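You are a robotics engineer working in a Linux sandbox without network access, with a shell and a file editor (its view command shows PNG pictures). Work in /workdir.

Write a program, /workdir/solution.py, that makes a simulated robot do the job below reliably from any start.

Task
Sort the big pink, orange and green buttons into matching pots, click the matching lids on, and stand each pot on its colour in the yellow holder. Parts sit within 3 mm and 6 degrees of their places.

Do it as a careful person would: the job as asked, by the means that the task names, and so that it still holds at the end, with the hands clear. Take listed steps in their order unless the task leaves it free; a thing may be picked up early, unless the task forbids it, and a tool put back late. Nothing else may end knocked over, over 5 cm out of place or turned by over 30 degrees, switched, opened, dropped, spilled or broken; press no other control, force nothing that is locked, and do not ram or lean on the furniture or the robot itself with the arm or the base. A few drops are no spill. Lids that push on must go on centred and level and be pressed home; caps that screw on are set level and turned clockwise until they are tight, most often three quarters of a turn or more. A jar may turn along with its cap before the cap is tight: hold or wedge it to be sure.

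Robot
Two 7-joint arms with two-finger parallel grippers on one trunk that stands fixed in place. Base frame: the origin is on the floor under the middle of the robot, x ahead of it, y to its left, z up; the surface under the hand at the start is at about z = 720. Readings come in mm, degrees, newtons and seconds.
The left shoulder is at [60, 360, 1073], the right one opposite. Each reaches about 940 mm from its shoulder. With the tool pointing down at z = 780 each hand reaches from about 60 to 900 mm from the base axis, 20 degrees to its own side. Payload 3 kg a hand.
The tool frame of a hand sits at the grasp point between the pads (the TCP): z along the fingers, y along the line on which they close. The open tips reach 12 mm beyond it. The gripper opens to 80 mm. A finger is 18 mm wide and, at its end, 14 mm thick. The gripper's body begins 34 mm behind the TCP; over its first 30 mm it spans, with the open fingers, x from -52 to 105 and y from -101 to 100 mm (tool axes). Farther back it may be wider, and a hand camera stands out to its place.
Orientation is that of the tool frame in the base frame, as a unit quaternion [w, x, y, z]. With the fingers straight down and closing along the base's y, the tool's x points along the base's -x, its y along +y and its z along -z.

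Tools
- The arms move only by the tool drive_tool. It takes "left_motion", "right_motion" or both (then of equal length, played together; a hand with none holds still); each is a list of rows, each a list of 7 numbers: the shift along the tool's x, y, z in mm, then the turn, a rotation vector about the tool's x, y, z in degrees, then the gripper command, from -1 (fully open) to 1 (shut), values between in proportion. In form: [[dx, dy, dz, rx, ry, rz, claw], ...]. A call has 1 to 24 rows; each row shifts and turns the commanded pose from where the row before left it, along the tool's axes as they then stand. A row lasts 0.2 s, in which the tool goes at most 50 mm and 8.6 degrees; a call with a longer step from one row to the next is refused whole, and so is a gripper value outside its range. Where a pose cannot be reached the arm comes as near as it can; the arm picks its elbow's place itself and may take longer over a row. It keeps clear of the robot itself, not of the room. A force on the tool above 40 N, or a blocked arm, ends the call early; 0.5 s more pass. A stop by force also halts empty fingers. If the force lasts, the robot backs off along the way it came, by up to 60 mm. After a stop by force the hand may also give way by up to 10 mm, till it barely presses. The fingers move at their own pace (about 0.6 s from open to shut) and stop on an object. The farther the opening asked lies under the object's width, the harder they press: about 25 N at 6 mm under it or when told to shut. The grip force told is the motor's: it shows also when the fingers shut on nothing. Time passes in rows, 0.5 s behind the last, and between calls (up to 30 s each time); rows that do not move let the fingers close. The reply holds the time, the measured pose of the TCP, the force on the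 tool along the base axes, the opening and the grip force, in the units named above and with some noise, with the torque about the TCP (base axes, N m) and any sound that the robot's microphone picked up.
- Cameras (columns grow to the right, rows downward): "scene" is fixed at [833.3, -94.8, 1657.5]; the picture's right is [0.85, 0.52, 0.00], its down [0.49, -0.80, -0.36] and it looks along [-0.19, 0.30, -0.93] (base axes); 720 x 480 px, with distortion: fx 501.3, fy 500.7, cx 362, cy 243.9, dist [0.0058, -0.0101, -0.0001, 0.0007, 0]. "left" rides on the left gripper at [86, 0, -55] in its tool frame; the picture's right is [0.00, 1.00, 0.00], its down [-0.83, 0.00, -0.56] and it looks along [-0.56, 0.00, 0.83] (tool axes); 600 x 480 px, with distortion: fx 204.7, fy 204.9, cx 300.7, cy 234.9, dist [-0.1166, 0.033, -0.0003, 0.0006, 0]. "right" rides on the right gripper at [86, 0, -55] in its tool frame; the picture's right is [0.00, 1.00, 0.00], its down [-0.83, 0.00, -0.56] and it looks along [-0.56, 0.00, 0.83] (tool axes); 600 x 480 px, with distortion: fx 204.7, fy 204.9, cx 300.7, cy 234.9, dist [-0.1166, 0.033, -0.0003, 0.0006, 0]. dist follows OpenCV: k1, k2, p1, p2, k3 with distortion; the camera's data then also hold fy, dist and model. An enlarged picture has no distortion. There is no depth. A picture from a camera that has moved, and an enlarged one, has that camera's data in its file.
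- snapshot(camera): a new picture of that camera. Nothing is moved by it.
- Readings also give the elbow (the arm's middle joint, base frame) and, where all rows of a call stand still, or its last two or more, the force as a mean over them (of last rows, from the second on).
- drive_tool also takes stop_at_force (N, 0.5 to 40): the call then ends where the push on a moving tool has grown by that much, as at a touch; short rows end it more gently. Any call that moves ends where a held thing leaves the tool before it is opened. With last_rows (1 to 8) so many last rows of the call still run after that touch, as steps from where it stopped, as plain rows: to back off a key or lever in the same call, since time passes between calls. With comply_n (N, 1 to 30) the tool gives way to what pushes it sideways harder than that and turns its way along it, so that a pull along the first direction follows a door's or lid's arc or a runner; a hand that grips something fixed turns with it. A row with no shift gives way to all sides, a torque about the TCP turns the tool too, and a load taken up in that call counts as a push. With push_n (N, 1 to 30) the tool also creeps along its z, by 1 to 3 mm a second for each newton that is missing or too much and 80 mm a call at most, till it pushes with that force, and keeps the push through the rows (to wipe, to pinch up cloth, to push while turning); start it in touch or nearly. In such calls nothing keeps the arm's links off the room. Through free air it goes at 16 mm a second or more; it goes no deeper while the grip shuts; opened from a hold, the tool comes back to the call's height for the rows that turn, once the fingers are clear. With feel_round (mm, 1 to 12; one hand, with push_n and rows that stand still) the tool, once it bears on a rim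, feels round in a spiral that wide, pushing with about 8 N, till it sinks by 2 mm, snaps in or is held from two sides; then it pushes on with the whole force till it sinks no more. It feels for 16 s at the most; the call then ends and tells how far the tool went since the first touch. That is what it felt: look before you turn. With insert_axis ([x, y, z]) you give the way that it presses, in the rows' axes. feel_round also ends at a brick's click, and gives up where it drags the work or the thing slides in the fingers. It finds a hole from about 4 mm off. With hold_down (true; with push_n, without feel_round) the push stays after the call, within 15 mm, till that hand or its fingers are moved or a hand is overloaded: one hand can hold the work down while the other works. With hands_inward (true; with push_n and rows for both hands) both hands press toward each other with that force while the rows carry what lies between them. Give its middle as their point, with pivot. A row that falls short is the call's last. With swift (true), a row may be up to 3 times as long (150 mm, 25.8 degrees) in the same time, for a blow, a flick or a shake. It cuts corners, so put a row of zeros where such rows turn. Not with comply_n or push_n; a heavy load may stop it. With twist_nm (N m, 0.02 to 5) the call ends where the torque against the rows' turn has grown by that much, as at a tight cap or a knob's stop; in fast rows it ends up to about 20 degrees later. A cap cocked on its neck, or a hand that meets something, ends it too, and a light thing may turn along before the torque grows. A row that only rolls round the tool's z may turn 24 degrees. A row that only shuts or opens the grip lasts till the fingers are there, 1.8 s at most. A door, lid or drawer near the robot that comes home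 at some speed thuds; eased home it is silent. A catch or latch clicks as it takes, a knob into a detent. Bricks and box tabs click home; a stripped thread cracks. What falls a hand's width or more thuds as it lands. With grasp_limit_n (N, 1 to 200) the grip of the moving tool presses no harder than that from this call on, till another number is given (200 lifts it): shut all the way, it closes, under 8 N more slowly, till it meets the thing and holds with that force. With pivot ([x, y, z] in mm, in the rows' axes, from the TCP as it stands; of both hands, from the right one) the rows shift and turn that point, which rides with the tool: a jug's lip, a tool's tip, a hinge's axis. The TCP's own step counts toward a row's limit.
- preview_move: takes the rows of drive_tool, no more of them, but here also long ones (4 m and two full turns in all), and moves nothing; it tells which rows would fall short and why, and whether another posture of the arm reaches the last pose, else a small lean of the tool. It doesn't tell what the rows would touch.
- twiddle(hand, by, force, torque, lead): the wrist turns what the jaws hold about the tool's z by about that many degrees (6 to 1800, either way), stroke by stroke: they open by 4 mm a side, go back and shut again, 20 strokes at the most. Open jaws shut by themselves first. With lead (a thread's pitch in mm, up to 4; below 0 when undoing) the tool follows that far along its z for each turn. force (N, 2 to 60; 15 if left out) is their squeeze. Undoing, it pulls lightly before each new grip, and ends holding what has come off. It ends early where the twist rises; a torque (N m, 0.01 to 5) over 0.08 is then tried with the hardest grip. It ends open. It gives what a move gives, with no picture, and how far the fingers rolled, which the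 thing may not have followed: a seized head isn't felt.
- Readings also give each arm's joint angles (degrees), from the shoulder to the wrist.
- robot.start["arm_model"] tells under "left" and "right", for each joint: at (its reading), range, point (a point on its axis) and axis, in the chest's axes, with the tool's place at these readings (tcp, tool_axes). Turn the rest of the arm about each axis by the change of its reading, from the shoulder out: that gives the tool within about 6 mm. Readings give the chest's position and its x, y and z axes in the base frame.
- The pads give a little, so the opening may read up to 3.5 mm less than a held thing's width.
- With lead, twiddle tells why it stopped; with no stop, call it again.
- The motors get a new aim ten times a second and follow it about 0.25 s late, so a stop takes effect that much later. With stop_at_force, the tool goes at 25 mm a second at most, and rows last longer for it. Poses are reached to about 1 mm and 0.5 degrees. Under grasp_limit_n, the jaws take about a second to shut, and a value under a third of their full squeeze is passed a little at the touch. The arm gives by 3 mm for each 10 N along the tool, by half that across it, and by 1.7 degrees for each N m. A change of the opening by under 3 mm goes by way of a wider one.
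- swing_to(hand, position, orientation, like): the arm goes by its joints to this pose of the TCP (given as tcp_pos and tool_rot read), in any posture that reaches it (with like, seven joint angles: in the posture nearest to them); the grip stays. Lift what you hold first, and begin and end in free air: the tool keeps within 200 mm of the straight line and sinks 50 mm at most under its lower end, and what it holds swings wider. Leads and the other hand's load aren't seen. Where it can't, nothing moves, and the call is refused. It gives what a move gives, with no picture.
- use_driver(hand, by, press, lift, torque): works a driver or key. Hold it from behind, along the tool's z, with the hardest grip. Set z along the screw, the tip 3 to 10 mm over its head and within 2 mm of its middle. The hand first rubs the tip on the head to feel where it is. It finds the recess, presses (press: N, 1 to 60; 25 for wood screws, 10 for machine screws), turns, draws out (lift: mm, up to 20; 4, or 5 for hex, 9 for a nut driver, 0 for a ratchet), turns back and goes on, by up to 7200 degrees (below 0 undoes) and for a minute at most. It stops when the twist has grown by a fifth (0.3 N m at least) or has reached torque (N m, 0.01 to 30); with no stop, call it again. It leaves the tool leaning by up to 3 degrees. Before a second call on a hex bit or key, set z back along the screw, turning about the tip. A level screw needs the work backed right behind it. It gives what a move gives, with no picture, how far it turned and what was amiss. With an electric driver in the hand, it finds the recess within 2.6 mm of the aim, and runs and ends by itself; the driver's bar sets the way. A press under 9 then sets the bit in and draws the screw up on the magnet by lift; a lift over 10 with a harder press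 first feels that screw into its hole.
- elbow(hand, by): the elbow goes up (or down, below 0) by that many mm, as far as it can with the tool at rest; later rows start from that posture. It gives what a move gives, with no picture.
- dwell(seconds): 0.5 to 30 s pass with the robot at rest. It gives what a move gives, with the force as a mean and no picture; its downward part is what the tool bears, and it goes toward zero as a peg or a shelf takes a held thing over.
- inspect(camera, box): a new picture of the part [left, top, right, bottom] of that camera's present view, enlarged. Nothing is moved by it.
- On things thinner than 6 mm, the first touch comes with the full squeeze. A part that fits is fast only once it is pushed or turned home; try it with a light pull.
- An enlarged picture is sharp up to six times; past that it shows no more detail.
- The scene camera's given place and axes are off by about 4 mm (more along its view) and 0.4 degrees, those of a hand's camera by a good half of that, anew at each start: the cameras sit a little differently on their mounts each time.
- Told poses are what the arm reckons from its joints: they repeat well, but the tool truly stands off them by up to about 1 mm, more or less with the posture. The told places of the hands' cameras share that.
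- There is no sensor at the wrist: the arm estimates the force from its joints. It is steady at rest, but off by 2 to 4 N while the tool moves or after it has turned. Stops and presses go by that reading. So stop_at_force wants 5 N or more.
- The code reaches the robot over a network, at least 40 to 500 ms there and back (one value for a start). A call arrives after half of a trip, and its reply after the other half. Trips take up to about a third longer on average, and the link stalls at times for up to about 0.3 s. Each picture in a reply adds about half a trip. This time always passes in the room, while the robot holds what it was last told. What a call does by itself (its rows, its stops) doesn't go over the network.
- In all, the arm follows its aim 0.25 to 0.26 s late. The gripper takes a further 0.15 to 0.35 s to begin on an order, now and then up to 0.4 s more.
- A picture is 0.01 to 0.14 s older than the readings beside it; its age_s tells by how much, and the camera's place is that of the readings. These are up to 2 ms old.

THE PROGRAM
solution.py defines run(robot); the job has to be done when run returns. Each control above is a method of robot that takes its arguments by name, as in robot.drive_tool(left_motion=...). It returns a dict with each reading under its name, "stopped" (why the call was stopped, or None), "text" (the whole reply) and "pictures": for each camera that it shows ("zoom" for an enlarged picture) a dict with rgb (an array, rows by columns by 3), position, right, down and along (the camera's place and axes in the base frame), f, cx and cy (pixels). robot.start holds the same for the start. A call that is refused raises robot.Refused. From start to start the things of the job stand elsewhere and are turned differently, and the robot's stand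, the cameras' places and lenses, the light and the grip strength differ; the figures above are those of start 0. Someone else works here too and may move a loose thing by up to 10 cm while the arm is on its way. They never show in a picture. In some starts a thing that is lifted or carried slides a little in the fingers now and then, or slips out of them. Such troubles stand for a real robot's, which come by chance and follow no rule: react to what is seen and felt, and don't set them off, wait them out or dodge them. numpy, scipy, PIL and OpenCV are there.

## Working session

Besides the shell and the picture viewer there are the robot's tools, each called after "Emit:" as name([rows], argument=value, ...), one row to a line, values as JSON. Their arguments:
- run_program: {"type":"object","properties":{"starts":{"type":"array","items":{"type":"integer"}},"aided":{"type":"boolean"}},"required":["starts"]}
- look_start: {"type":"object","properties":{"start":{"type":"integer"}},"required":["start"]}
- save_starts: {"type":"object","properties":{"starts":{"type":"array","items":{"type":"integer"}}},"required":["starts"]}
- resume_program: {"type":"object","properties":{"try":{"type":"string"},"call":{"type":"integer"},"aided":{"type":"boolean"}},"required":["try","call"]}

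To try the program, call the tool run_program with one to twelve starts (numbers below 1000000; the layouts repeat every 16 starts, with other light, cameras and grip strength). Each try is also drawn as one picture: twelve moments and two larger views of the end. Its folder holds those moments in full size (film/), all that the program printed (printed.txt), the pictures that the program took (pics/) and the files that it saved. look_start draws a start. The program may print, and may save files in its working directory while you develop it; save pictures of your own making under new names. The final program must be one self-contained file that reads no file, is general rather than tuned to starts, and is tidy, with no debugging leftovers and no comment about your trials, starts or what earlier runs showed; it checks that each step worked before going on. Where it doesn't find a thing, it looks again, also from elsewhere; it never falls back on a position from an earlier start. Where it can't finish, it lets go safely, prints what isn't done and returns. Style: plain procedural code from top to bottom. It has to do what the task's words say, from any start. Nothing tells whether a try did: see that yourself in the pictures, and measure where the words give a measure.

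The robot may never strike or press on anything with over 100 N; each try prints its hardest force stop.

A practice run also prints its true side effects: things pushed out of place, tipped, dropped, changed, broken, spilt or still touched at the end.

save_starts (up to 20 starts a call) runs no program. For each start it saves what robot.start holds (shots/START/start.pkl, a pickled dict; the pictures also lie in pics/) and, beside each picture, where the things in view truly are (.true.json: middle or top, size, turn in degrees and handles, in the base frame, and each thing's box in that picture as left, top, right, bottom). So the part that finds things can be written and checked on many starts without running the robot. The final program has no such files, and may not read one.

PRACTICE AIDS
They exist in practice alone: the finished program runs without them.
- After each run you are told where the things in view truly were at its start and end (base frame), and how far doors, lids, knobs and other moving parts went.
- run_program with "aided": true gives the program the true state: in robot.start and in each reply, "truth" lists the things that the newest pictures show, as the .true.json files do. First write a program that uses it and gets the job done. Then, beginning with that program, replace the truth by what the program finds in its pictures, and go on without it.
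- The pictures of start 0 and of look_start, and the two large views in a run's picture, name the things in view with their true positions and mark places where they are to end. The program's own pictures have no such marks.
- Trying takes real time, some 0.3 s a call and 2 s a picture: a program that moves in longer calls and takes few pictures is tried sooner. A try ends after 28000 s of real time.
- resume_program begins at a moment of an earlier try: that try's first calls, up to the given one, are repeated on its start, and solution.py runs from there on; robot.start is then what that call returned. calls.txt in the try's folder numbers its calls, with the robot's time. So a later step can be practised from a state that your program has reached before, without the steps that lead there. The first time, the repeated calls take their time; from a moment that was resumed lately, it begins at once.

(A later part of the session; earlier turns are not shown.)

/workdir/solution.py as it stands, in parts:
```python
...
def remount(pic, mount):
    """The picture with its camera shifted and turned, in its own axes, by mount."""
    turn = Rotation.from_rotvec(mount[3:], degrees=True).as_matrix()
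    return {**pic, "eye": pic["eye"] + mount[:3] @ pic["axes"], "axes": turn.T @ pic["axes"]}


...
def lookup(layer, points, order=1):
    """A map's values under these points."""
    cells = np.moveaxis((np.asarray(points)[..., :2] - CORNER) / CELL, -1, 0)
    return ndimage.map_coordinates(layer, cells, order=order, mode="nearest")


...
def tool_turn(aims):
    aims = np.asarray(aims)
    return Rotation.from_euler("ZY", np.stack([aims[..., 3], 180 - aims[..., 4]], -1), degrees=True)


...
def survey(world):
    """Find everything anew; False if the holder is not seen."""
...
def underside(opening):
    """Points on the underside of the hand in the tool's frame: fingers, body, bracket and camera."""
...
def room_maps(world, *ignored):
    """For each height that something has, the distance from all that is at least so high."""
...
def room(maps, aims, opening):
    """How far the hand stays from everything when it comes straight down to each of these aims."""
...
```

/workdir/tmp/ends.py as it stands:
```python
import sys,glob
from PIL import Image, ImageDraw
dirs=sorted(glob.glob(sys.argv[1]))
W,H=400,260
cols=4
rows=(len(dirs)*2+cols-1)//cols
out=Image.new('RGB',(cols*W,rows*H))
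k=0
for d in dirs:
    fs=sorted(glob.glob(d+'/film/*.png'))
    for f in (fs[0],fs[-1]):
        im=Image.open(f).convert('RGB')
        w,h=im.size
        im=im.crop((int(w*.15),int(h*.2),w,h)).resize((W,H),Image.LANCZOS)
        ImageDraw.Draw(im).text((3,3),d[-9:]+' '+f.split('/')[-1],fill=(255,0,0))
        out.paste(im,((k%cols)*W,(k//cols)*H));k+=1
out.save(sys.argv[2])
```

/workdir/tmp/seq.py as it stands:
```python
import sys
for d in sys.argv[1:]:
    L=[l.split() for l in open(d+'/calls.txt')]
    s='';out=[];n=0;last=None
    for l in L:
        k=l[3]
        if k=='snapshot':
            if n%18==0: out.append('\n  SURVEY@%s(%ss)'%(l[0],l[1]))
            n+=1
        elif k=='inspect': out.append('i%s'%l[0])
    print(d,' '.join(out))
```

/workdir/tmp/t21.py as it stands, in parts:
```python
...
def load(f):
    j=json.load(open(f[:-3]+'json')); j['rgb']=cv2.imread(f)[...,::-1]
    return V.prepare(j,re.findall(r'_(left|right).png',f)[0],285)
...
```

Emit:
run_program(starts=[3000,3001,3002,3003,3004,3005,3006,3007], aided=false)

```text
start 3000: the program ran to its end; ended at 817 s after 456 calls; force stops 0; side effects: none; picture: runs/019_start3000/film.png
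truly, at the start (base frame, mm): pot holder middle [798.0, 150.0, 730.0], turned -91.0 degrees; coat button middle [778.0, 412.0, 724.0], turned -140.0 degrees; coat button middle [604.0, 242.0, 728.0], turned -56.0 degrees; coat button middle [556.0, 46.0, 724.0], turned 104.0 degrees; coat button middle [608.0, 404.0, 724.0], turned -73.0 degrees; coat button middle [706.0, 129.0, 728.0], turned -138.0 degrees; coat button middle [700.0, 377.0, 724.0], turned -179.0 degrees; coat button middle [819.0, 323.0, 724.0], turned -60.0 degrees; coat button middle [548.0, 165.0, 724.0], turned 15.0 degrees; coat button middle [620.0, 307.0, 728.0], turned 15.0 degrees; button pot middle [712.0, 13.0, 735.0], turned -167.0 degrees; button pot middle [827.0, -126.0, 735.0], turned 172.0 degrees; button pot middle [751.0, -127.0, 735.0], turned -132.0 degrees; pot lid middle [628.0, -143.0, 725.0], turned -97.0 degrees; pot lid middle [599.0, -44.0, 725.0], turned -70.0 degrees; pot lid middle [634.0, 40.0, 725.0], turned -85.0 degrees
truly, at the end (base frame, mm): pot holder middle [798.0, 150.0, 730.0], turned -91.0 degrees; coat button middle [801.0, 83.0, 733.0], turned 103.0 degrees; coat button middle [800.0, 83.0, 740.0], turned 12.0 degrees; button pot middle [800.0, 218.0, 740.0], turned -167.0 degrees; button pot middle [798.0, 150.0, 740.0], turned 172.0 degrees; button pot middle [797.0, 83.0, 740.0], turned -129.0 degrees; pot lid middle [800.0, 218.0, 754.0], turned -96.0 degrees; pot lid middle [798.0, 150.0, 754.0], turned -72.0 degrees; pot lid middle [797.0, 83.0, 754.0], turned -74.0 degrees; coat button middle [654.0, 241.0, 728.0], turned -6.0 degrees; sorting tub lid middle [885.0, 425.0, 723.0], turned -6.0 degrees; shallow button tub middle [652.0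, 215.0, 727.0], turned -90.0 degrees; coat button middle [700.0, 190.0, 728.0], turned -6.0 degrees; 11 mm shirt button middle [912.0, 324.0, 724.0], turned -86.0 degrees; shirt button tub lid middle [930.0, 310.0, 759.0], turned -82.0 degrees; 11 mm shirt button middle [914.0, 311.0, 724.0], turned -8.0 degrees
Done: all pots are filled, closed and in the holder.

start 3001: the program ran to its end; ended at 840 s after 460 calls; force stops 0; side effects: none; picture: runs/019_start3001/film.png
truly, at the start (base frame, mm): pot holder middle [792.0, 125.0, 730.0], turned -90.0 degrees; coat button middle [832.0, 285.0, 724.0], turned -151.0 degrees; coat button middle [584.0, 69.0, 724.0], turned -96.0 degrees; coat button middle [712.0, 240.0, 728.0], turned 0.0 degrees; coat button middle [687.0, 73.0, 724.0], turned -129.0 degrees; coat button middle [732.0, 410.0, 724.0], turned 72.0 degrees; coat button middle [630.0, -55.0, 724.0], turned 54.0 degrees; coat button middle [548.0, 227.0, 724.0], turned -68.0 degrees; coat button middle [617.0, 292.0, 728.0], turned -119.0 degrees; coat button middle [602.0, 243.0, 728.0], turned -15.0 degrees; button pot middle [766.0, -70.0, 735.0], turned -178.0 degrees; button pot middle [827.0, -140.0, 735.0], turned -67.0 degrees; button pot middle [702.0, -44.0, 735.0], turned -83.0 degrees; pot lid middle [682.0, -154.0, 725.0], turned -137.0 degrees; pot lid middle [603.0, -119.0, 725.0], turned 85.0 degrees; pot lid middle [582.0, 10.0, 725.0], turned -1.0 degrees
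truly, at the end (base frame, mm): pot holder middle [792.0, 125.0, 730.0], turned -90.0 degrees; coat button middle [794.0, 61.0, 733.0], turned -132.0 degrees; button pot middle [793.0, 193.0, 740.0], turned -177.0 degrees; button pot middle [793.0, 126.0, 740.0], turned -68.0 degrees; button pot middle [792.0, 58.0, 740.0], turned -85.0 degrees; pot lid middle [793.0, 193.0, 754.0], turned -72.0 degrees; pot lid middle [793.0, 126.0, 754.0], turned 87.0 degrees; pot lid middle [792.0, 58.0, 754.0], turned 0.0 degrees; sorting tub middle [885.0, 570.0, 740.0], turned -6.0 degrees; coat button middle [654.0, 241.0, 728.0], turned -6.0 degrees; sorting tub lid middle [885.0, 425.0, 723.0], turned -6.0 degrees; shallow button tub middle [652.0, 215.0, 727.0], turned -90.0 degrees; coat button middle [701.0, 190.0, 728.0], turned -5.0 degrees; 11 mm shirt button middle [912.0, 324.0, 724.0], turned -86.0 degrees; shirt button tub lid middle [930.0, 310.0, 759.0], turned -82.0 degrees; 11 mm shirt button middle [914.0, 311.0, 724.0], turned -8.0 degrees
Done: all pots are filled, closed and in the holder.

start 3002: the program ran to its end; ended at 615 s after 369 calls; force stops 0; side effects: none; picture: runs/019_start3002/film.png
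truly, at the start (base frame, mm): pot holder middle [740.0, 78.0, 730.0], turned -95.0 degrees; coat button middle [721.0, 238.0, 724.0], turned 144.0 degrees; coat button middle [541.0, 180.0, 728.0], turned -4.0 degrees; coat button middle [495.0, 174.0, 724.0], turned -143.0 degrees; coat button middle [733.0, 301.0, 724.0], turned 16.0 degrees; coat button middle [559.0, 375.0, 724.0], turned 122.0 degrees; coat button middle [496.0, -200.0, 724.0], turned 69.0 degrees; coat button middle [686.0, 381.0, 724.0], turned -23.0 degrees; coat button middle [671.0, 328.0, 724.0], turned 70.0 degrees; coat button middle [726.0, -127.0, 724.0], turned 163.0 degrees; button pot middle [644.0, 3.0, 735.0], turned -98.0 degrees; button pot middle [696.0, -211.0, 735.0], turned 137.0 degrees; button pot middle [658.0, -75.0, 735.0], turned -137.0 degrees; pot lid middle [559.0, -210.0, 725.0], turned 88.0 degrees; pot lid middle [553.0, -127.0, 725.0], turned -85.0 degrees; pot lid middle [515.0, -41.0, 725.0], turned -27.0 degrees
truly, at the end (base frame, mm): pot holder middle [740.0, 78.0, 730.0], turned -95.0 degrees; coat button middle [743.0, 78.0, 733.0], turned 65.0 degrees; coat button middle [749.0, 145.0, 740.0], turned 70.0 degrees; button pot middle [746.0, 146.0, 740.0], turned -96.0 degrees; button pot middle [740.0, 79.0, 740.0], turned 138.0 degrees; button pot middle [734.0, 12.0, 740.0], turned -135.0 degrees; pot lid middle [746.0, 146.0, 754.0], turned 89.0 degrees; pot lid middle [740.0, 79.0, 754.0], turned -85.0 degrees; pot lid middle [734.0, 12.0, 754.0], turned -25.0 degrees; sorting tub middle [835.0, 520.0, 740.0], turned -6.0 degrees; sorting tub lid middle [835.0, 375.0, 723.0], turned -6.0 degrees; coat button middle [604.0, 191.0, 728.0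], turned -6.0 degrees; shallow button tub middle [602.0, 165.0, 727.0], turned -90.0 degrees; 11 mm shirt button middle [862.0, 274.0, 724.0], turned -86.0 degrees; shirt button tub lid middle [880.0, 260.0, 759.0], turned -82.0 degrees; 11 mm shirt button middle [864.0, 261.0, 724.0], turned -8.0 degrees
Done: all pots are filled, closed and in the holder.

start 3003: the program ran to its end; ended at 886 s after 461 calls; force stops 0; side effects: none; picture: runs/019_start3003/film.png
truly, at the start (base frame, mm): pot holder middle [842.0, 25.0, 730.0], turned -90.0 degrees; coat button middle [683.0, 322.0, 724.0], turned -106.0 degrees; coat button middle [604.0, 59.0, 724.0], turned -116.0 degrees; coat button middle [825.0, 278.0, 724.0], turned -54.0 degrees; coat button middle [863.0, 210.0, 724.0], turned 34.0 degrees; coat button middle [652.0, 186.0, 728.0], turned -112.0 degrees; coat button middle [595.0, 161.0, 724.0], turned -18.0 degrees; coat button middle [750.0, 191.0, 728.0], turned -45.0 degrees; coat button middle [688.0, 93.0, 728.0], turned 36.0 degrees; coat button middle [749.0, 39.0, 728.0], turned -6.0 degrees; button pot middle [802.0, -201.0, 735.0], turned -2.0 degrees; button pot middle [790.0, -128.0, 735.0], turned 133.0 degrees; button pot middle [725.0, -215.0, 735.0], turned -24.0 degrees; pot lid middle [630.0, -237.0, 725.0], turned 127.0 degrees; pot lid middle [747.0, -43.0, 725.0], turned 75.0 degrees; pot lid middle [648.0, -105.0, 725.0], turned 71.0 degrees
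truly, at the end (base frame, mm): pot holder middle [841.0, 25.0, 730.0], turned -90.0 degrees; coat button middle [840.0, 92.0, 733.0], turned -116.0 degrees; coat button middle [840.0, 30.0, 740.0], turned -37.0 degrees; coat button middle [838.0, 29.0, 733.0], turned 98.0 degrees; button pot middle [840.0, 93.0, 740.0], turned 1.0 degrees; button pot middle [840.0, 25.0, 740.0], turned -152.0 degrees; pot lid middle [840.0, 93.0, 754.0], turned 129.0 degrees; pot lid middle [840.0, 25.0, 754.0], turned 149.0 degrees; pot lid middle [842.0, -43.0, 754.0], turned 87.0 degrees; sorting tub middle [935.0, 470.0, 740.0], turned -6.0 degrees; sorting tub lid middle [935.0, 325.0, 723.0], turned -6.0 degrees; coat button middle [704.0, 141.0, 728.0], turned -6.0 degrees
Done: all pots are filled, closed and in the holder.

start 3004: the program ran to its end; ended at 597 s after 383 calls; force stops 0; side effects: none; picture: runs/019_start3004/film.png
truly, at the start (base frame, mm): pot holder middle [803.0, 87.0, 730.0], turned -86.0 degrees; coat button middle [616.0, 138.0, 728.0], turned -13.0 degrees; coat button middle [760.0, 361.0, 724.0], turned -134.0 degrees; coat button middle [831.0, 274.0, 724.0], turned 106.0 degrees; coat button middle [777.0, 228.0, 724.0], turned 79.0 degrees; coat button middle [648.0, 307.0, 724.0], turned 11.0 degrees; coat button middle [682.0, 239.0, 728.0], turned -39.0 degrees; coat button middle [696.0, -7.0, 724.0], turned 86.0 degrees; coat button middle [706.0, 86.0, 728.0], turned -135.0 degrees; coat button middle [624.0, 372.0, 724.0], turned -79.0 degrees; button pot middle [600.0, 4.0, 735.0], turned 116.0 degrees; button pot middle [676.0, -198.0, 735.0], turned 178.0 degrees; button pot middle [698.0,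 -74.0, 735.0], turned -80.0 degrees; pot lid middle [592.0, -197.0, 725.0], turned -58.0 degrees; pot lid middle [749.0, -174.0, 725.0], turned -92.0 degrees; pot lid middle [615.0, -93.0, 725.0], turned 15.0 degrees
truly, at the end (base frame, mm): pot holder middle [802.0, 87.0, 730.0], turned -86.0 degrees; coat button middle [806.0, 20.0, 733.0], turned 76.0 degrees; button pot middle [798.0, 156.0, 740.0], turned 116.0 degrees; button pot middle [803.0, 88.0, 740.0], turned -117.0 degrees; button pot middle [807.0, 19.0, 740.0], turned -83.0 degrees; pot lid middle [798.0, 156.0, 754.0], turned -59.0 degrees; pot lid middle [803.0, 88.0, 754.0], turned -28.0 degrees; pot lid middle [807.0, 19.0, 754.0], turned 11.0 degrees; sorting tub middle [885.0, 520.0, 740.0], turned -6.0 degrees; sorting tub lid middle [885.0, 375.0, 723.0], turned -6.0 degrees; coat button middle [654.0, 191.0, 728.0], turned -6.0 degrees; shallow button tub middle [652.0, 165.0, 727.0], turned -90.0 degrees; coat button middle [700.0, 139.0, 728.0], turned -6.0 degrees; 11 mm shirt button middle [912.0, 274.0, 724.0], turned -86.0 degrees; shirt button tub lid middle [930.0, 260.0, 759.0], turned -82.0 degrees
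Done: all pots are filled, closed and in the holder.

start 3005: the program ran to its end; ended at 646 s after 379 calls; force stops 0; side effects: none; picture: runs/019_start3005/film.png
truly, at the start (base frame, mm): pot holder middle [786.0, -17.0, 730.0], turned -91.0 degrees; coat button middle [656.0, 148.0, 728.0], turned -37.0 degrees; coat button middle [548.0, 77.0, 724.0], turned 39.0 degrees; coat button middle [616.0, 258.0, 724.0], turned -131.0 degrees; coat button middle [578.0, -185.0, 724.0], turned 32.0 degrees; coat button middle [753.0, -203.0, 724.0], turned 40.0 degrees; coat button middle [550.0, 7.0, 724.0], turned -144.0 degrees; coat button middle [768.0, 259.0, 724.0], turned 163.0 degrees; coat button middle [807.0, 142.0, 724.0], turned 92.0 degrees; coat button middle [754.0, 174.0, 724.0], turned 122.0 degrees; button pot middle [683.0, -112.0, 735.0], turned 81.0 degrees; button pot middle [714.0, -300.0, 735.0], turned -167.0 degrees; button pot middle [652.0, -226.0, 735.0], turned 91.0 degrees; pot lid middle [566.0, -257.0, 725.0], turned -115.0 degrees; pot lid middle [786.0, -305.0, 725.0], turned 176.0 degrees; pot lid middle [614.0, -122.0, 725.0], turned -88.0 degrees
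truly, at the end (base frame, mm): pot holder middle [786.0, -17.0, 730.0], turned -91.0 degrees; coat button middle [790.0, 54.0, 740.0], turned 40.0 degrees; coat button middle [785.0, -20.0, 733.0], turned 34.0 degrees; coat button middle [789.0, 51.0, 733.0], turned -144.0 degrees; button pot middle [786.0, 51.0, 740.0], turned 84.0 degrees; button pot middle [785.0, -19.0, 740.0], turned -171.0 degrees; button pot middle [785.0, -85.0, 740.0], turned 93.0 degrees; pot lid middle [786.0, 51.0, 754.0], turned -115.0 degrees; pot lid middle [785.0, -19.0, 754.0], turned 172.0 degrees; pot lid middle [785.0, -85.0, 754.0], turned -85.0 degrees; sorting tub middle [885.0, 420.0, 740.0], turned -6.0 degrees; thread spool middle [835.0, -220.0, 741.0], turned -90.0 degrees; sorting tub lid middle [885.0, 275.0, 723.0], turned -6.0 degrees
Done: all pots are filled, closed and in the holder.

start 3006: the program ran to its end; ended at 802 s after 456 calls; force stops 0; side effects: none; picture: runs/019_start3006/film.png
truly, at the start (base frame, mm): pot holder middle [852.0, 31.0, 730.0], turned -92.0 degrees; coat button middle [631.0, 305.0, 724.0], turned -18.0 degrees; coat button middle [773.0, -64.0, 724.0], turned -52.0 degrees; coat button middle [697.0, 281.0, 724.0], turned 11.0 degrees; coat button middle [721.0, -108.0, 724.0], turned 78.0 degrees; coat button middle [732.0, -156.0, 724.0], turned 75.0 degrees; coat button middle [827.0, 279.0, 724.0], turned 95.0 degrees; coat button middle [863.0, 220.0, 724.0], turned -171.0 degrees; coat button middle [729.0, 21.0, 728.0], turned 12.0 degrees; coat button middle [689.0, 348.0, 724.0], turned 1.0 degrees; button pot middle [839.0, -262.0, 735.0], turned 117.0 degrees; button pot middle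 [763.0, -227.0, 735.0], turned -39.0 degrees; button pot middle [804.0, -140.0, 735.0], turned 99.0 degrees; pot lid middle [651.0, -238.0, 725.0], turned -168.0 degrees; pot lid middle [650.0, -161.0, 725.0], turned 11.0 degrees; pot lid middle [656.0, -60.0, 725.0], turned 17.0 degrees
truly, at the end (base frame, mm): pot holder middle [852.0, 31.0, 730.0], turned -92.0 degrees; coat button middle [850.0, 28.0, 733.0], turned 46.0 degrees; button pot middle [856.0, 100.0, 740.0], turned 120.0 degrees; button pot middle [853.0, 31.0, 740.0], turned -68.0 degrees; pot lid middle [856.0, 100.0, 754.0], turned -163.0 degrees; pot lid middle [853.0, 31.0, 754.0], turned -20.0 degrees; pot lid middle [850.0, -36.0, 754.0], turned 60.0 degrees; sorting tub middle [935.0, 470.0, 740.0], turned -6.0 degrees; sorting tub lid middle [935.0, 325.0, 723.0], turned -6.0 degrees; coat button middle [704.0, 141.0, 728.0], turned -6.0 degrees
Done: all pots are filled, closed and in the holder.

start 3007: the program ran to its end; ended at 581 s after 373 calls; force stops 0; side effects: none; picture: runs/019_start3007/film.png
truly, at the start (base frame, mm): pot holder middle [792.0, 125.0, 730.0], turned -90.0 degrees; coat button middle [720.0, 127.0, 728.0], turned 166.0 degrees; coat button middle [573.0, 380.0, 724.0], turned -155.0 degrees; coat button middle [597.0, 202.0, 728.0], turned -40.0 degrees; coat button middle [768.0, 406.0, 724.0], turned 139.0 degrees; coat button middle [830.0, 289.0, 724.0], turned -124.0 degrees; coat button middle [702.0, 36.0, 724.0], turned -84.0 degrees; coat button middle [649.0, 411.0, 724.0], turned -135.0 degrees; coat button middle [717.0, 274.0, 728.0], turned 47.0 degrees; coat button middle [556.0, 25.0, 724.0], turned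 154.0 degrees; button pot middle [630.0, 30.0, 735.0], turned -138.0 degrees; button pot middle [775.0, -80.0, 735.0], turned 72.0 degrees; button pot middle [669.0, -50.0, 735.0], turned -65.0 degrees; pot lid middle [577.0, -148.0, 725.0], turned 45.0 degrees; pot lid middle [584.0, -60.0, 725.0], turned -23.0 degrees; pot lid middle [683.0, -149.0, 725.0], turned 121.0 degrees
truly, at the end (base frame, mm): pot holder middle [792.0, 125.0, 730.0], turned -90.0 degrees; coat button middle [795.0, 130.0, 733.0], turned -137.0 degrees; coat button middle [795.0, 128.0, 740.0], turned -97.0 degrees; button pot middle [792.0, 193.0, 740.0], turned -139.0 degrees; button pot middle [792.0, 126.0, 740.0], turned 146.0 degrees; pot lid middle [792.0, 193.0, 754.0], turned 45.0 degrees; pot lid middle [792.0, 126.0, 754.0], turned 55.0 degrees; pot lid middle [792.0, 57.0, 754.0], turned 123.0 degrees; sorting tub middle [885.0, 570.0, 740.0], turned -6.0 degrees; coat button middle [658.0, 230.0, 728.0], turned -7.0 degrees; sorting tub lid middle [885.0, 425.0, 723.0], turned -6.0 degrees; shallow button tub middle [656.0, 204.0, 727.0], turned -90.0 degrees; coat button middle [705.0, 179.0, 728.0], turned -6.0 degrees; 11 mm shirt button middle [912.0, 324.0, 724.0], turned -86.0 degrees; shirt button tub lid middle [930.0, 310.0, 759.0], turned -82.0 degrees; 11 mm shirt button middle [914.0, 311.0, 724.0], turned -8.0 degrees
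Done: all pots are filled, closed and in the holder.
```

```bash
cd /workdir && cat > tmp/t26.py <<'EOF'
import sys,time
sys.path[:0]=['/workdir/tmp','/workdir/src']
from t21 import *
d='runs/016_start2015'
w=pickle.load(open('tmp/w2015.pkl','rb')); w['buttons']=Counter(orange=2)
fs=[f for f in sorted(glob.glob(d+'/pics/*t.png')) if '/000_' not in f]
pics=[V.remount(p,w['mounts'][p['hand']]) for p in map(load,fs[18:36])]; V.sweep=lambda w:pics
V.survey(w); t=w['things'][-1]
aims=np.array([[708,46,736.6,-110.4,-48]]); m=V.room_maps(w,t)
print('old',O.room(m,aims,37),'new',V.room(m,aims,37))
for M in (O,V):
    u=M.underside(37); p=V.tool_turn(aims[0]).apply(u)+aims[0,:3]; low=p[:,2]<736.5
    r=np.abs(V.lookup(w['tray'],p[low])+1)-3; print('to rim',r.min(),u[low][r.argmin()],p[low][r.argmin()])
EOF
python tmp/t26.py; cmp solution.py tmp/final_v2.py
```

```text
old [-18.3] new [-19.3]
to rim 18.81992469504894 [  9.  -33.5  12. ] [681.8  71.7 735.3]
to rim 18.81992469504894 [  9.  -33.5  12. ] [681.8  71.7 735.3]
```

Emit:
run_program(starts=[3008,3009,3010,3011,3012,3013,3014,3015], aided=false)

```text
start 3008: the program ran to its end; ended at 690 s after 362 calls; force stops 0; side effects: none; picture: runs/020_start3008/film.png
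truly, at the start (base frame, mm): pot holder middle [791.0, 124.0, 730.0], turned -93.0 degrees; coat button middle [759.0, 279.0, 724.0], turned 105.0 degrees; coat button middle [653.0, 297.0, 728.0], turned 65.0 degrees; coat button middle [595.0, 233.0, 728.0], turned 64.0 degrees; coat button middle [736.0, 400.0, 724.0], turned -87.0 degrees; coat button middle [674.0, 411.0, 724.0], turned -82.0 degrees; coat button middle [773.0, -63.0, 724.0], turned 133.0 degrees; coat button middle [581.0, 352.0, 724.0], turned -3.0 degrees; coat button middle [825.0, 290.0, 724.0], turned 163.0 degrees; coat button middle [795.0, 390.0, 724.0], turned -132.0 degrees; button pot middle [701.0, 35.0, 735.0], turned -73.0 degrees; button pot middle [715.0, -126.0, 735.0], turned 83.0 degrees; button pot middle [709.0, -55.0, 735.0], turned -93.0 degrees; pot lid middle [601.0, -138.0, 725.0], turned -82.0 degrees; pot lid middle [579.0, -45.0, 725.0], turned -88.0 degrees; pot lid middle [582.0, 40.0, 725.0], turned -54.0 degrees
truly, at the end (base frame, mm): pot holder middle [791.0, 124.0, 730.0], turned -93.0 degrees; coat button middle [792.0, 128.0, 733.0], turned 99.0 degrees; coat button middle [787.0, 58.0, 740.0], turned -118.0 degrees; button pot middle [795.0, 192.0, 740.0], turned -71.0 degrees; button pot middle [790.0, 125.0, 740.0], turned 78.0 degrees; button pot middle [786.0, 57.0, 740.0], turned -83.0 degrees; pot lid middle [795.0, 192.0, 754.0], turned -82.0 degrees; pot lid middle [790.0, 125.0, 754.0], turned -93.0 degrees; pot lid middle [786.0, 57.0, 754.0], turned -44.0 degrees; coat button middle [654.0, 241.0, 728.0], turned -6.0 degrees; sorting tub middle [885.0, 570.0, 740.0], turned -6.0 degrees; sorting tub lid middle [885.0, 425.0, 723.0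], turned -6.0 degrees; shallow button tub middle [652.0, 215.0, 727.0], turned -90.0 degrees; coat button middle [701.0, 190.0, 728.0], turned -5.0 degrees; 11 mm shirt button middle [912.0, 324.0, 724.0], turned -86.0 degrees; shirt button tub lid middle [930.0, 310.0, 759.0], turned -82.0 degrees
Done: all pots are filled, closed and in the holder.

start 3009: the program ran to its end; ended at 777 s after 446 calls; force stops 0; side effects: none; picture: runs/020_start3009/film.png
truly, at the start (base frame, mm): pot holder middle [848.0, 139.0, 730.0], turned -86.0 degrees; coat button middle [639.0, 306.0, 728.0], turned 120.0 degrees; coat button middle [766.0, 418.0, 724.0], turned -120.0 degrees; coat button middle [601.0, -61.0, 724.0], turned -25.0 degrees; coat button middle [687.0, 402.0, 724.0], turned -168.0 degrees; coat button middle [727.0, -110.0, 724.0], turned 78.0 degrees; coat button middle [602.0, 139.0, 724.0], turned 138.0 degrees; coat button middle [658.0, 242.0, 728.0], turned -113.0 degrees; coat button middle [841.0, 330.0, 724.0], turned 110.0 degrees; coat button middle [734.0, 296.0, 728.0], turned -126.0 degrees; button pot middle [737.0, 36.0, 735.0], turned -123.0 degrees; button pot middle [834.0, -148.0, 735.0], turned 111.0 degrees; button pot middle [739.0, -42.0, 735.0], turned -59.0 degrees; pot lid middle [611.0, -139.0, 725.0], turned -96.0 degrees; pot lid middle [662.0, -48.0, 725.0], turned -84.0 degrees; pot lid middle [632.0, 32.0, 725.0], turned -96.0 degrees
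truly, at the end (base frame, mm): pot holder middle [849.0, 139.0, 730.0], turned -86.0 degrees; coat button middle [855.0, 74.0, 733.0], turned 3.0 degrees; coat button middle [850.0, 141.0, 733.0], turned 64.0 degrees; coat button middle [854.0, 71.0, 740.0], turned -106.0 degrees; button pot middle [845.0, 207.0, 740.0], turned -120.0 degrees; button pot middle [848.0, 140.0, 740.0], turned 102.0 degrees; button pot middle [854.0, 71.0, 740.0], turned -36.0 degrees; pot lid middle [845.0, 207.0, 754.0], turned -97.0 degrees; pot lid middle [848.0, 140.0, 754.0], turned -92.0 degrees; pot lid middle [854.0, 71.0, 754.0], turned -74.0 degrees; coat button middle [704.0, 241.0, 728.0], turned -6.0 degrees; shallow button tub middle [703.0, 215.0, 727.0], turned -90.0 degrees; sorting tub middle [935.0, 570.0, 740.0], turned -6.0 degrees; sorting tub lid middle [935.0, 425.0, 723.0], turned -6.0 degrees; coat button middle [751.0, 189.0, 728.0], turned -6.0 degrees; coat button middle [656.0, 139.0, 728.0], turned -47.0 degrees
Done: all pots are filled, closed and in the holder.

start 3010: the program ran to its end; ended at 722 s after 427 calls; force stops 0; side effects: none; picture: runs/020_start3010/film.png
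truly, at the start (base frame, mm): pot holder middle [843.0, 41.0, 730.0], turned -88.0 degrees; coat button middle [598.0, 128.0, 724.0], turned -36.0 degrees; coat button middle [880.0, 196.0, 724.0], turned 78.0 degrees; coat button middle [687.0, 202.0, 728.0], turned -113.0 degrees; coat button middle [618.0, 279.0, 724.0], turned -82.0 degrees; coat button middle [708.0, -30.0, 724.0], turned -92.0 degrees; coat button middle [659.0, -40.0, 724.0], turned -171.0 degrees; coat button middle [786.0, 287.0, 724.0], turned 14.0 degrees; coat button middle [822.0, 228.0, 724.0], turned 70.0 degrees; coat button middle [707.0, 325.0, 724.0], turned -130.0 degrees; button pot middle [735.0, -100.0, 735.0], turned -92.0 degrees; button pot middle [843.0, -235.0, 735.0], turned -97.0 degrees; button pot middle [814.0, -152.0, 735.0], turned 11.0 degrees; pot lid middle [644.0, -251.0, 725.0], turned -4.0 degrees; pot lid middle [736.0, -202.0, 725.0], turned -60.0 degrees; pot lid middle [639.0, -127.0, 725.0], turned -93.0 degrees
truly, at the end (base frame, mm): pot holder middle [843.0, 42.0, 730.0], turned -87.0 degrees; coat button middle [839.0, 106.0, 740.0], turned 82.0 degrees; coat button middle [840.0, 110.0, 733.0], turned -172.0 degrees; button pot middle [840.0, 110.0, 740.0], turned -93.0 degrees; button pot middle [844.0, 41.0, 740.0], turned -100.0 degrees; pot lid middle [840.0, 110.0, 754.0], turned -7.0 degrees; pot lid middle [844.0, 41.0, 754.0], turned -60.0 degrees; pot lid middle [847.0, -26.0, 754.0], turned -62.0 degrees; sorting tub middle [935.0, 470.0, 740.0], turned -6.0 degrees; sorting tub lid middle [935.0, 325.0, 723.0], turned -6.0 degrees; coat button middle [704.0, 141.0, 728.0], turned -6.0 degrees
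Done: all pots are filled, closed and in the holder.

start 3011: the program ran to its end; ended at 551 s after 360 calls; force stops 0; side effects: none; picture: runs/020_start3011/film.png
truly, at the start (base frame, mm): pot holder middle [742.0, 75.0, 730.0], turned -90.0 degrees; coat button middle [732.0, 267.0, 724.0], turned 40.0 degrees; coat button middle [498.0, 83.0, 724.0], turned -159.0 degrees; coat button middle [603.0, 294.0, 724.0], turned -174.0 degrees; coat button middle [636.0, -49.0, 724.0], turned -34.0 degrees; coat button middle [602.0, 141.0, 728.0], turned -27.0 degrees; coat button middle [559.0, -92.0, 724.0], turned -95.0 degrees; coat button middle [542.0, 323.0, 724.0], turned -175.0 degrees; coat button middle [495.0, 184.0, 724.0], turned -163.0 degrees; coat button middle [664.0, 11.0, 724.0], turned -71.0 degrees; button pot middle [698.0, -99.0, 735.0], turned 16.0 degrees; button pot middle [639.0, -202.0, 735.0], turned -114.0 degrees; button pot middle [541.0, -170.0, 735.0], turned -78.0 degrees; pot lid middle [728.0, -185.0, 725.0], turned -89.0 degrees; pot lid middle [623.0, -126.0, 725.0], turned 177.0 degrees; pot lid middle [538.0, -18.0, 725.0], turned -138.0 degrees
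truly, at the end (base frame, mm): pot holder middle [742.0, 75.0, 730.0], turned -90.0 degrees; coat button middle [745.0, 5.0, 733.0], turned -34.0 degrees; coat button middle [740.0, 76.0, 733.0], turned -51.0 degrees; coat button middle [744.0, 5.0, 740.0], turned -67.0 degrees; button pot middle [741.0, 144.0, 740.0], turned 16.0 degrees; button pot middle [742.0, 76.0, 740.0], turned -123.0 degrees; button pot middle [743.0, 7.0, 740.0], turned -77.0 degrees; pot lid middle [741.0, 144.0, 754.0], turned -87.0 degrees; pot lid middle [742.0, 76.0, 754.0], turned 168.0 degrees; pot lid middle [743.0, 7.0, 754.0], turned -135.0 degrees; sorting tub middle [835.0, 520.0, 740.0], turned -6.0 degrees; sorting tub lid middle [835.0, 375.0, 723.0], turned -6.0 degrees; coat button middle [604.0, 191.0, 728.0], turned -6.0 degrees; shallow button tub middle [602.0, 165.0, 727.0], turned -90.0 degrees; 11 mm shirt button middle [862.0, 274.0, 724.0], turned -86.0 degrees; shirt button tub lid middle [880.0, 260.0, 759.0], turned -82.0 degrees
Done: all pots are filled, closed and in the holder.

start 3012: the program ran to its end; ended at 747 s after 378 calls; force stops 0; side effects: none; picture: runs/020_start3012/film.png
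truly, at the start (base frame, mm): pot holder middle [792.0, 75.0, 730.0], turned -90.0 degrees; coat button middle [585.0, -8.0, 724.0], turned 83.0 degrees; coat button middle [550.0, 48.0, 724.0], turned 8.0 degrees; coat button middle [550.0, 145.0, 724.0], turned 136.0 degrees; coat button middle [714.0, 3.0, 724.0], turned 91.0 degrees; coat button middle [683.0, 401.0, 724.0], turned 163.0 degrees; coat button middle [705.0, 225.0, 728.0], turned -176.0 degrees; coat button middle [794.0, 267.0, 724.0], turned -3.0 degrees; coat button middle [656.0, 257.0, 728.0], turned 36.0 degrees; coat button middle [699.0, 89.0, 728.0], turned -6.0 degrees; button pot middle [652.0, -27.0, 735.0], turned -144.0 degrees; button pot middle [774.0, -117.0, 735.0], turned -102.0 degrees; button pot middle [695.0, -104.0, 735.0], turned -96.0 degrees; pot lid middle [604.0, -174.0, 725.0], turned 98.0 degrees; pot lid middle [610.0, -102.0, 725.0], turned -90.0 degrees; pot lid middle [705.0, -178.0, 725.0], turned 93.0 degrees
truly, at the end (base frame, mm): pot holder middle [792.0, 75.0, 730.0], turned -90.0 degrees; coat button middle [793.0, 76.0, 733.0], turned 103.0 degrees; coat button middle [793.0, 75.0, 740.0], turned 110.0 degrees; button pot middle [793.0, 143.0, 740.0], turned -145.0 degrees; button pot middle [792.0, 76.0, 740.0], turned -84.0 degrees; pot lid middle [793.0, 143.0, 754.0], turned 95.0 degrees; pot lid middle [792.0, 76.0, 754.0], turned -72.0 degrees; pot lid middle [793.0, 8.0, 754.0], turned 122.0 degrees; sorting tub middle [885.0, 520.0, 740.0], turned -6.0 degrees; sorting tub lid middle [885.0, 375.0, 723.0], turned -6.0 degrees; coat button middle [654.0, 191.0, 728.0], turned -6.0 degrees; shallow button tub middle [652.0, 165.0, 727.0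], turned -90.0 degrees; coat button middle [701.0, 140.0, 728.0], turned -5.0 degrees; 11 mm shirt button middle [912.0, 274.0, 724.0], turned -86.0 degrees; shirt button tub lid middle [930.0, 260.0, 759.0], turned -82.0 degrees
Done: all pots are filled, closed and in the holder.

start 3013: the program ran to its end; ended at 763 s after 368 calls; force stops 0; side effects: none; picture: runs/020_start3013/film.png
truly, at the start (base frame, mm): pot holder middle [804.0, 124.0, 730.0], turned -88.0 degrees; coat button middle [642.0, 444.0, 724.0], turned 41.0 degrees; coat button middle [791.0, 270.0, 724.0], turned 126.0 degrees; coat button middle [786.0, 381.0, 724.0], turned 80.0 degrees; coat button middle [554.0, 171.0, 724.0], turned -106.0 degrees; coat button middle [760.0, -68.0, 724.0], turned 85.0 degrees; coat button middle [586.0, 368.0, 724.0], turned 63.0 degrees; coat button middle [726.0, 426.0, 724.0], turned 108.0 degrees; coat button middle [607.0, 210.0, 728.0], turned -21.0 degrees; coat button middle [699.0, 139.0, 728.0], turned -6.0 degrees; button pot middle [707.0, 37.0, 735.0], turned -173.0 degrees; button pot middle [706.0, -142.0, 735.0], turned -114.0 degrees; button pot middle [677.0, -41.0, 735.0], turned -69.0 degrees; pot lid middle [578.0, -23.0, 725.0], turned -80.0 degrees; pot lid middle [787.0, -138.0, 725.0], turned -91.0 degrees; pot lid middle [618.0, 51.0, 725.0], turned -5.0 degrees
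truly, at the end (base frame, mm): pot holder middle [804.0, 125.0, 730.0], turned -88.0 degrees; coat button middle [807.0, 59.0, 740.0], turned -163.0 degrees; coat button middle [803.0, 127.0, 733.0], turned 81.0 degrees; coat button middle [806.0, 58.0, 733.0], turned -62.0 degrees; button pot middle [802.0, 193.0, 740.0], turned -171.0 degrees; button pot middle [804.0, 126.0, 740.0], turned -118.0 degrees; button pot middle [806.0, 57.0, 740.0], turned -124.0 degrees; pot lid middle [802.0, 193.0, 754.0], turned -80.0 degrees; pot lid middle [804.0, 126.0, 754.0], turned -94.0 degrees; pot lid middle [806.0, 57.0, 754.0], turned -57.0 degrees; coat button middle [654.0, 241.0, 728.0], turned -6.0 degrees; sorting tub lid middle [885.0, 425.0, 723.0], turned -6.0 degrees; shallow button tub middle [652.0, 215.0, 727.0], turned -90.0 degrees; coat button middle [701.0, 190.0, 728.0], turned -5.0 degrees; 11 mm shirt button middle [912.0, 324.0, 724.0], turned -86.0 degrees; shirt button tub lid middle [930.0, 310.0, 759.0], turned -82.0 degrees
Done: all pots are filled, closed and in the holder.

start 3014: the program ran to its end; ended at 627 s after 407 calls; force stops 0; side effects: none; picture: runs/020_start3014/film.png
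truly, at the start (base frame, mm): pot holder middle [792.0, 74.0, 730.0], turned -89.0 degrees; coat button middle [585.0, 337.0, 724.0], turned -42.0 degrees; coat button middle [671.0, -134.0, 724.0], turned -99.0 degrees; coat button middle [785.0, -136.0, 724.0], turned 169.0 degrees; coat button middle [551.0, 269.0, 724.0], turned -96.0 degrees; coat button middle [767.0, 364.0, 724.0], turned -18.0 degrees; coat button middle [587.0, 140.0, 728.0], turned 84.0 degrees; coat button middle [674.0, 366.0, 724.0], turned 53.0 degrees; coat button middle [820.0, 244.0, 724.0], turned -119.0 degrees; coat button middle [699.0, 89.0, 728.0], turned -6.0 degrees; button pot middle [747.0, -75.0, 735.0], turned 7.0 degrees; button pot middle [734.0, -204.0, 735.0], turned -140.0 degrees; button pot middle [710.0, 3.0, 735.0], turned 126.0 degrees; pot lid middle [631.0, -209.0, 725.0], turned 44.0 degrees; pot lid middle [590.0, -125.0, 725.0], turned -157.0 degrees; pot lid middle [631.0, -6.0, 725.0], turned 71.0 degrees
truly, at the end (base frame, mm): pot holder middle [793.0, 74.0, 730.0], turned -90.0 degrees; coat button middle [795.0, 4.0, 733.0], turned -9.0 degrees; button pot middle [794.0, 75.0, 740.0], turned -62.0 degrees; button pot middle [794.0, 6.0, 740.0], turned 124.0 degrees; pot lid middle [793.0, 142.0, 754.0], turned 46.0 degrees; pot lid middle [794.0, 75.0, 754.0], turned -78.0 degrees; pot lid middle [794.0, 6.0, 754.0], turned 73.0 degrees; sorting tub middle [885.0, 520.0, 740.0], turned -6.0 degrees; sorting tub lid middle [885.0, 375.0, 723.0], turned -6.0 degrees; coat button middle [654.0, 191.0, 728.0], turned -6.0 degrees; shallow button tub middle [652.0, 165.0, 727.0], turned -90.0 degrees; coat button middle [701.0, 140.0, 728.0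], turned -5.0 degrees; 11 mm shirt button middle [912.0, 274.0, 724.0], turned -86.0 degrees; shirt button tub lid middle [930.0, 260.0, 759.0], turned -82.0 degrees
Done: all pots are filled, closed and in the holder.

start 3015: the program ran to its end; ended at 699 s after 433 calls; force stops 0; side effects: none; picture: runs/020_start3015/film.png
truly, at the start (base frame, mm): pot holder middle [849.0, 74.0, 730.0], turned -84.0 degrees; coat button middle [738.0, 383.0, 724.0], turned 166.0 degrees; coat button middle [803.0, 337.0, 724.0], turned -93.0 degrees; coat button middle [597.0, -103.0, 724.0], turned -73.0 degrees; coat button middle [600.0, 152.0, 724.0], turned -111.0 degrees; coat button middle [598.0, 78.0, 724.0], turned -17.0 degrees; coat button middle [649.0, -78.0, 724.0], turned -133.0 degrees; coat button middle [677.0, 335.0, 724.0], turned 35.0 degrees; coat button middle [865.0, 215.0, 724.0], turned -5.0 degrees; coat button middle [753.0, -210.0, 724.0], turned 93.0 degrees; button pot middle [750.0, -12.0, 735.0], turned 32.0 degrees; button pot middle [827.0, -205.0, 735.0], turned 20.0 degrees; button pot middle [797.0, -95.0, 735.0], turned -64.0 degrees; pot lid middle [626.0, -197.0, 725.0], turned 39.0 degrees; pot lid middle [715.0, -111.0, 725.0], turned -5.0 degrees; pot lid middle [637.0, -6.0, 725.0], turned -81.0 degrees
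truly, at the end (base frame, mm): pot holder middle [849.0, 74.0, 730.0], turned -84.0 degrees; coat button middle [843.0, 143.0, 733.0], turned -131.0 degrees; button pot middle [843.0, 143.0, 740.0], turned 33.0 degrees; button pot middle [850.0, 75.0, 740.0], turned 15.0 degrees; pot lid middle [843.0, 143.0, 754.0], turned 38.0 degrees; pot lid middle [850.0, 75.0, 754.0], turned -8.0 degrees; pot lid middle [856.0, 7.0, 754.0], turned -97.0 degrees; sorting tub middle [935.0, 520.0, 740.0], turned -6.0 degrees; coat button middle [704.0, 191.0, 728.0], turned -6.0 degrees; sorting tub lid middle [935.0, 375.0, 723.0], turned -6.0 degrees; shallow button tub middle [702.0, 165.0, 727.0], turned -90.0 degrees
Done: all pots are filled, closed and in the holder.
```

```bash
cd /workdir && python tmp/ends.py 'runs/019_start*' tmp/ends019.png; python tmp/ends.py 'runs/020_start*' tmp/ends020.png; for d in runs/019_start* runs/020_start*; do n=$(grep -c snapshot $d/calls.txt); [ $n != 72 ] && python tmp/seq.py $d; done; grep -l swing runs/019*/calls.txt runs/020*/calls.txt
```

```text
runs/019_start3000 
  SURVEY@4(8.6s) i32 i38 i44 i48 i54 i60 i64 i73 i81 i87 i90 i98 i105 i107 i115 i121 i125 i131 i138 i141 
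  SURVEY@150(282.6s) i178 i185 i192 i196 i210 i216 i222 i225 i231 i238 
  SURVEY@242(453.4s) i270 i277 i285 i289 i296 i304 i306 i313 i322 
  SURVEY@327(603.2s) i355 i362 i372 i374 i380 i390 i394 i408 i415 i425 
  SURVEY@429(779.0s)
runs/019_start3001 
  SURVEY@4(9.2s) i32 i38 i44 i48 i54 i60 i62 i68 i75 i79 i85 i91 i93 i99 i105 i109 i116 i122 i126 i140 i146 i152 i155 i168 i175 i181 i184 i196 
  SURVEY@207(408.5s) i235 i242 i249 
  SURVEY@253(484.4s) i281 i288 i295 i297 i303 i310 i312 i318 i327 
  SURVEY@332(623.0s) i360 i368 i378 i380 i387 i396 i400 i414 i420 i429 
  SURVEY@433(801.7s)
runs/019_start3003 
  SURVEY@4(9.4s) i32 i38 i45 i47 i53 i60 i62 i68 i74 i76 i82 i88 i92 i104 i110 i117 i119 
  SURVEY@130(265.5s) i158 
  SURVEY@162(324.5s) i190 i196 i203 i205 i213 i219 i221 i227 i234 i238 i245 i252 
  SURVEY@256(504.9s) i284 i290 i299 i301 i308 i317 i319 i325 i332 
  SURVEY@336(655.7s) i364 i371 i381 i383 i389 i399 i401 i413 i420 i430 
  SURVEY@434(841.8s)
runs/020_start3009 
  SURVEY@4(8.9s) i32 i38 i44 i46 i52 i58 i62 i68 i74 i76 i82 i88 i90 i96 i102 i104 i110 i116 i118 i124 i131 i133 i146 i152 i159 i163 i170 i185 i191 i197 
  SURVEY@201(370.7s) i229 i236 i243 i245 i251 i259 i263 i271 i280 
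  SURVEY@284(515.6s) i312 i319 i328 i330 i336 i344 i348 
  SURVEY@359(638.2s) i387 i399 i406 i415 
  SURVEY@419(739.4s)
runs/020_start3014 
  SURVEY@4(8.4s) i32 i38 i44 i48 i55 i61 i63 i69 i75 i77 i83 i89 i93 i99 i105 i107 i113 i119 i121 i129 i136 i138 i145 i151 i153 i160 i167 
  SURVEY@171(287.4s) i199 i207 i214 i218 i224 i233 i235 i241 i249 
  SURVEY@253(411.5s) i281 i289 i298 i300 
  SURVEY@311(491.6s) i339 i345 i353 i357 i365 i375 
  SURVEY@380(594.2s)
runs/020_start3015 
  SURVEY@4(7.5s) i32 
  SURVEY@36(65.3s) i64 i71 i77 i79 i85 i91 i93 i100 i107 i109 i115 i122 i126 i132 i138 i140 i146 i152 i156 i162 i168 i172 i184 i190 i196 i200 i215 i221 i227 
  SURVEY@231(384.6s) i259 i265 i273 i275 i281 i290 i292 i298 i305 
  SURVEY@309(509.0s) i337 i344 i354 i356 i363 i371 i375 i388 i394 i401 
  SURVEY@406(664.9s)
```

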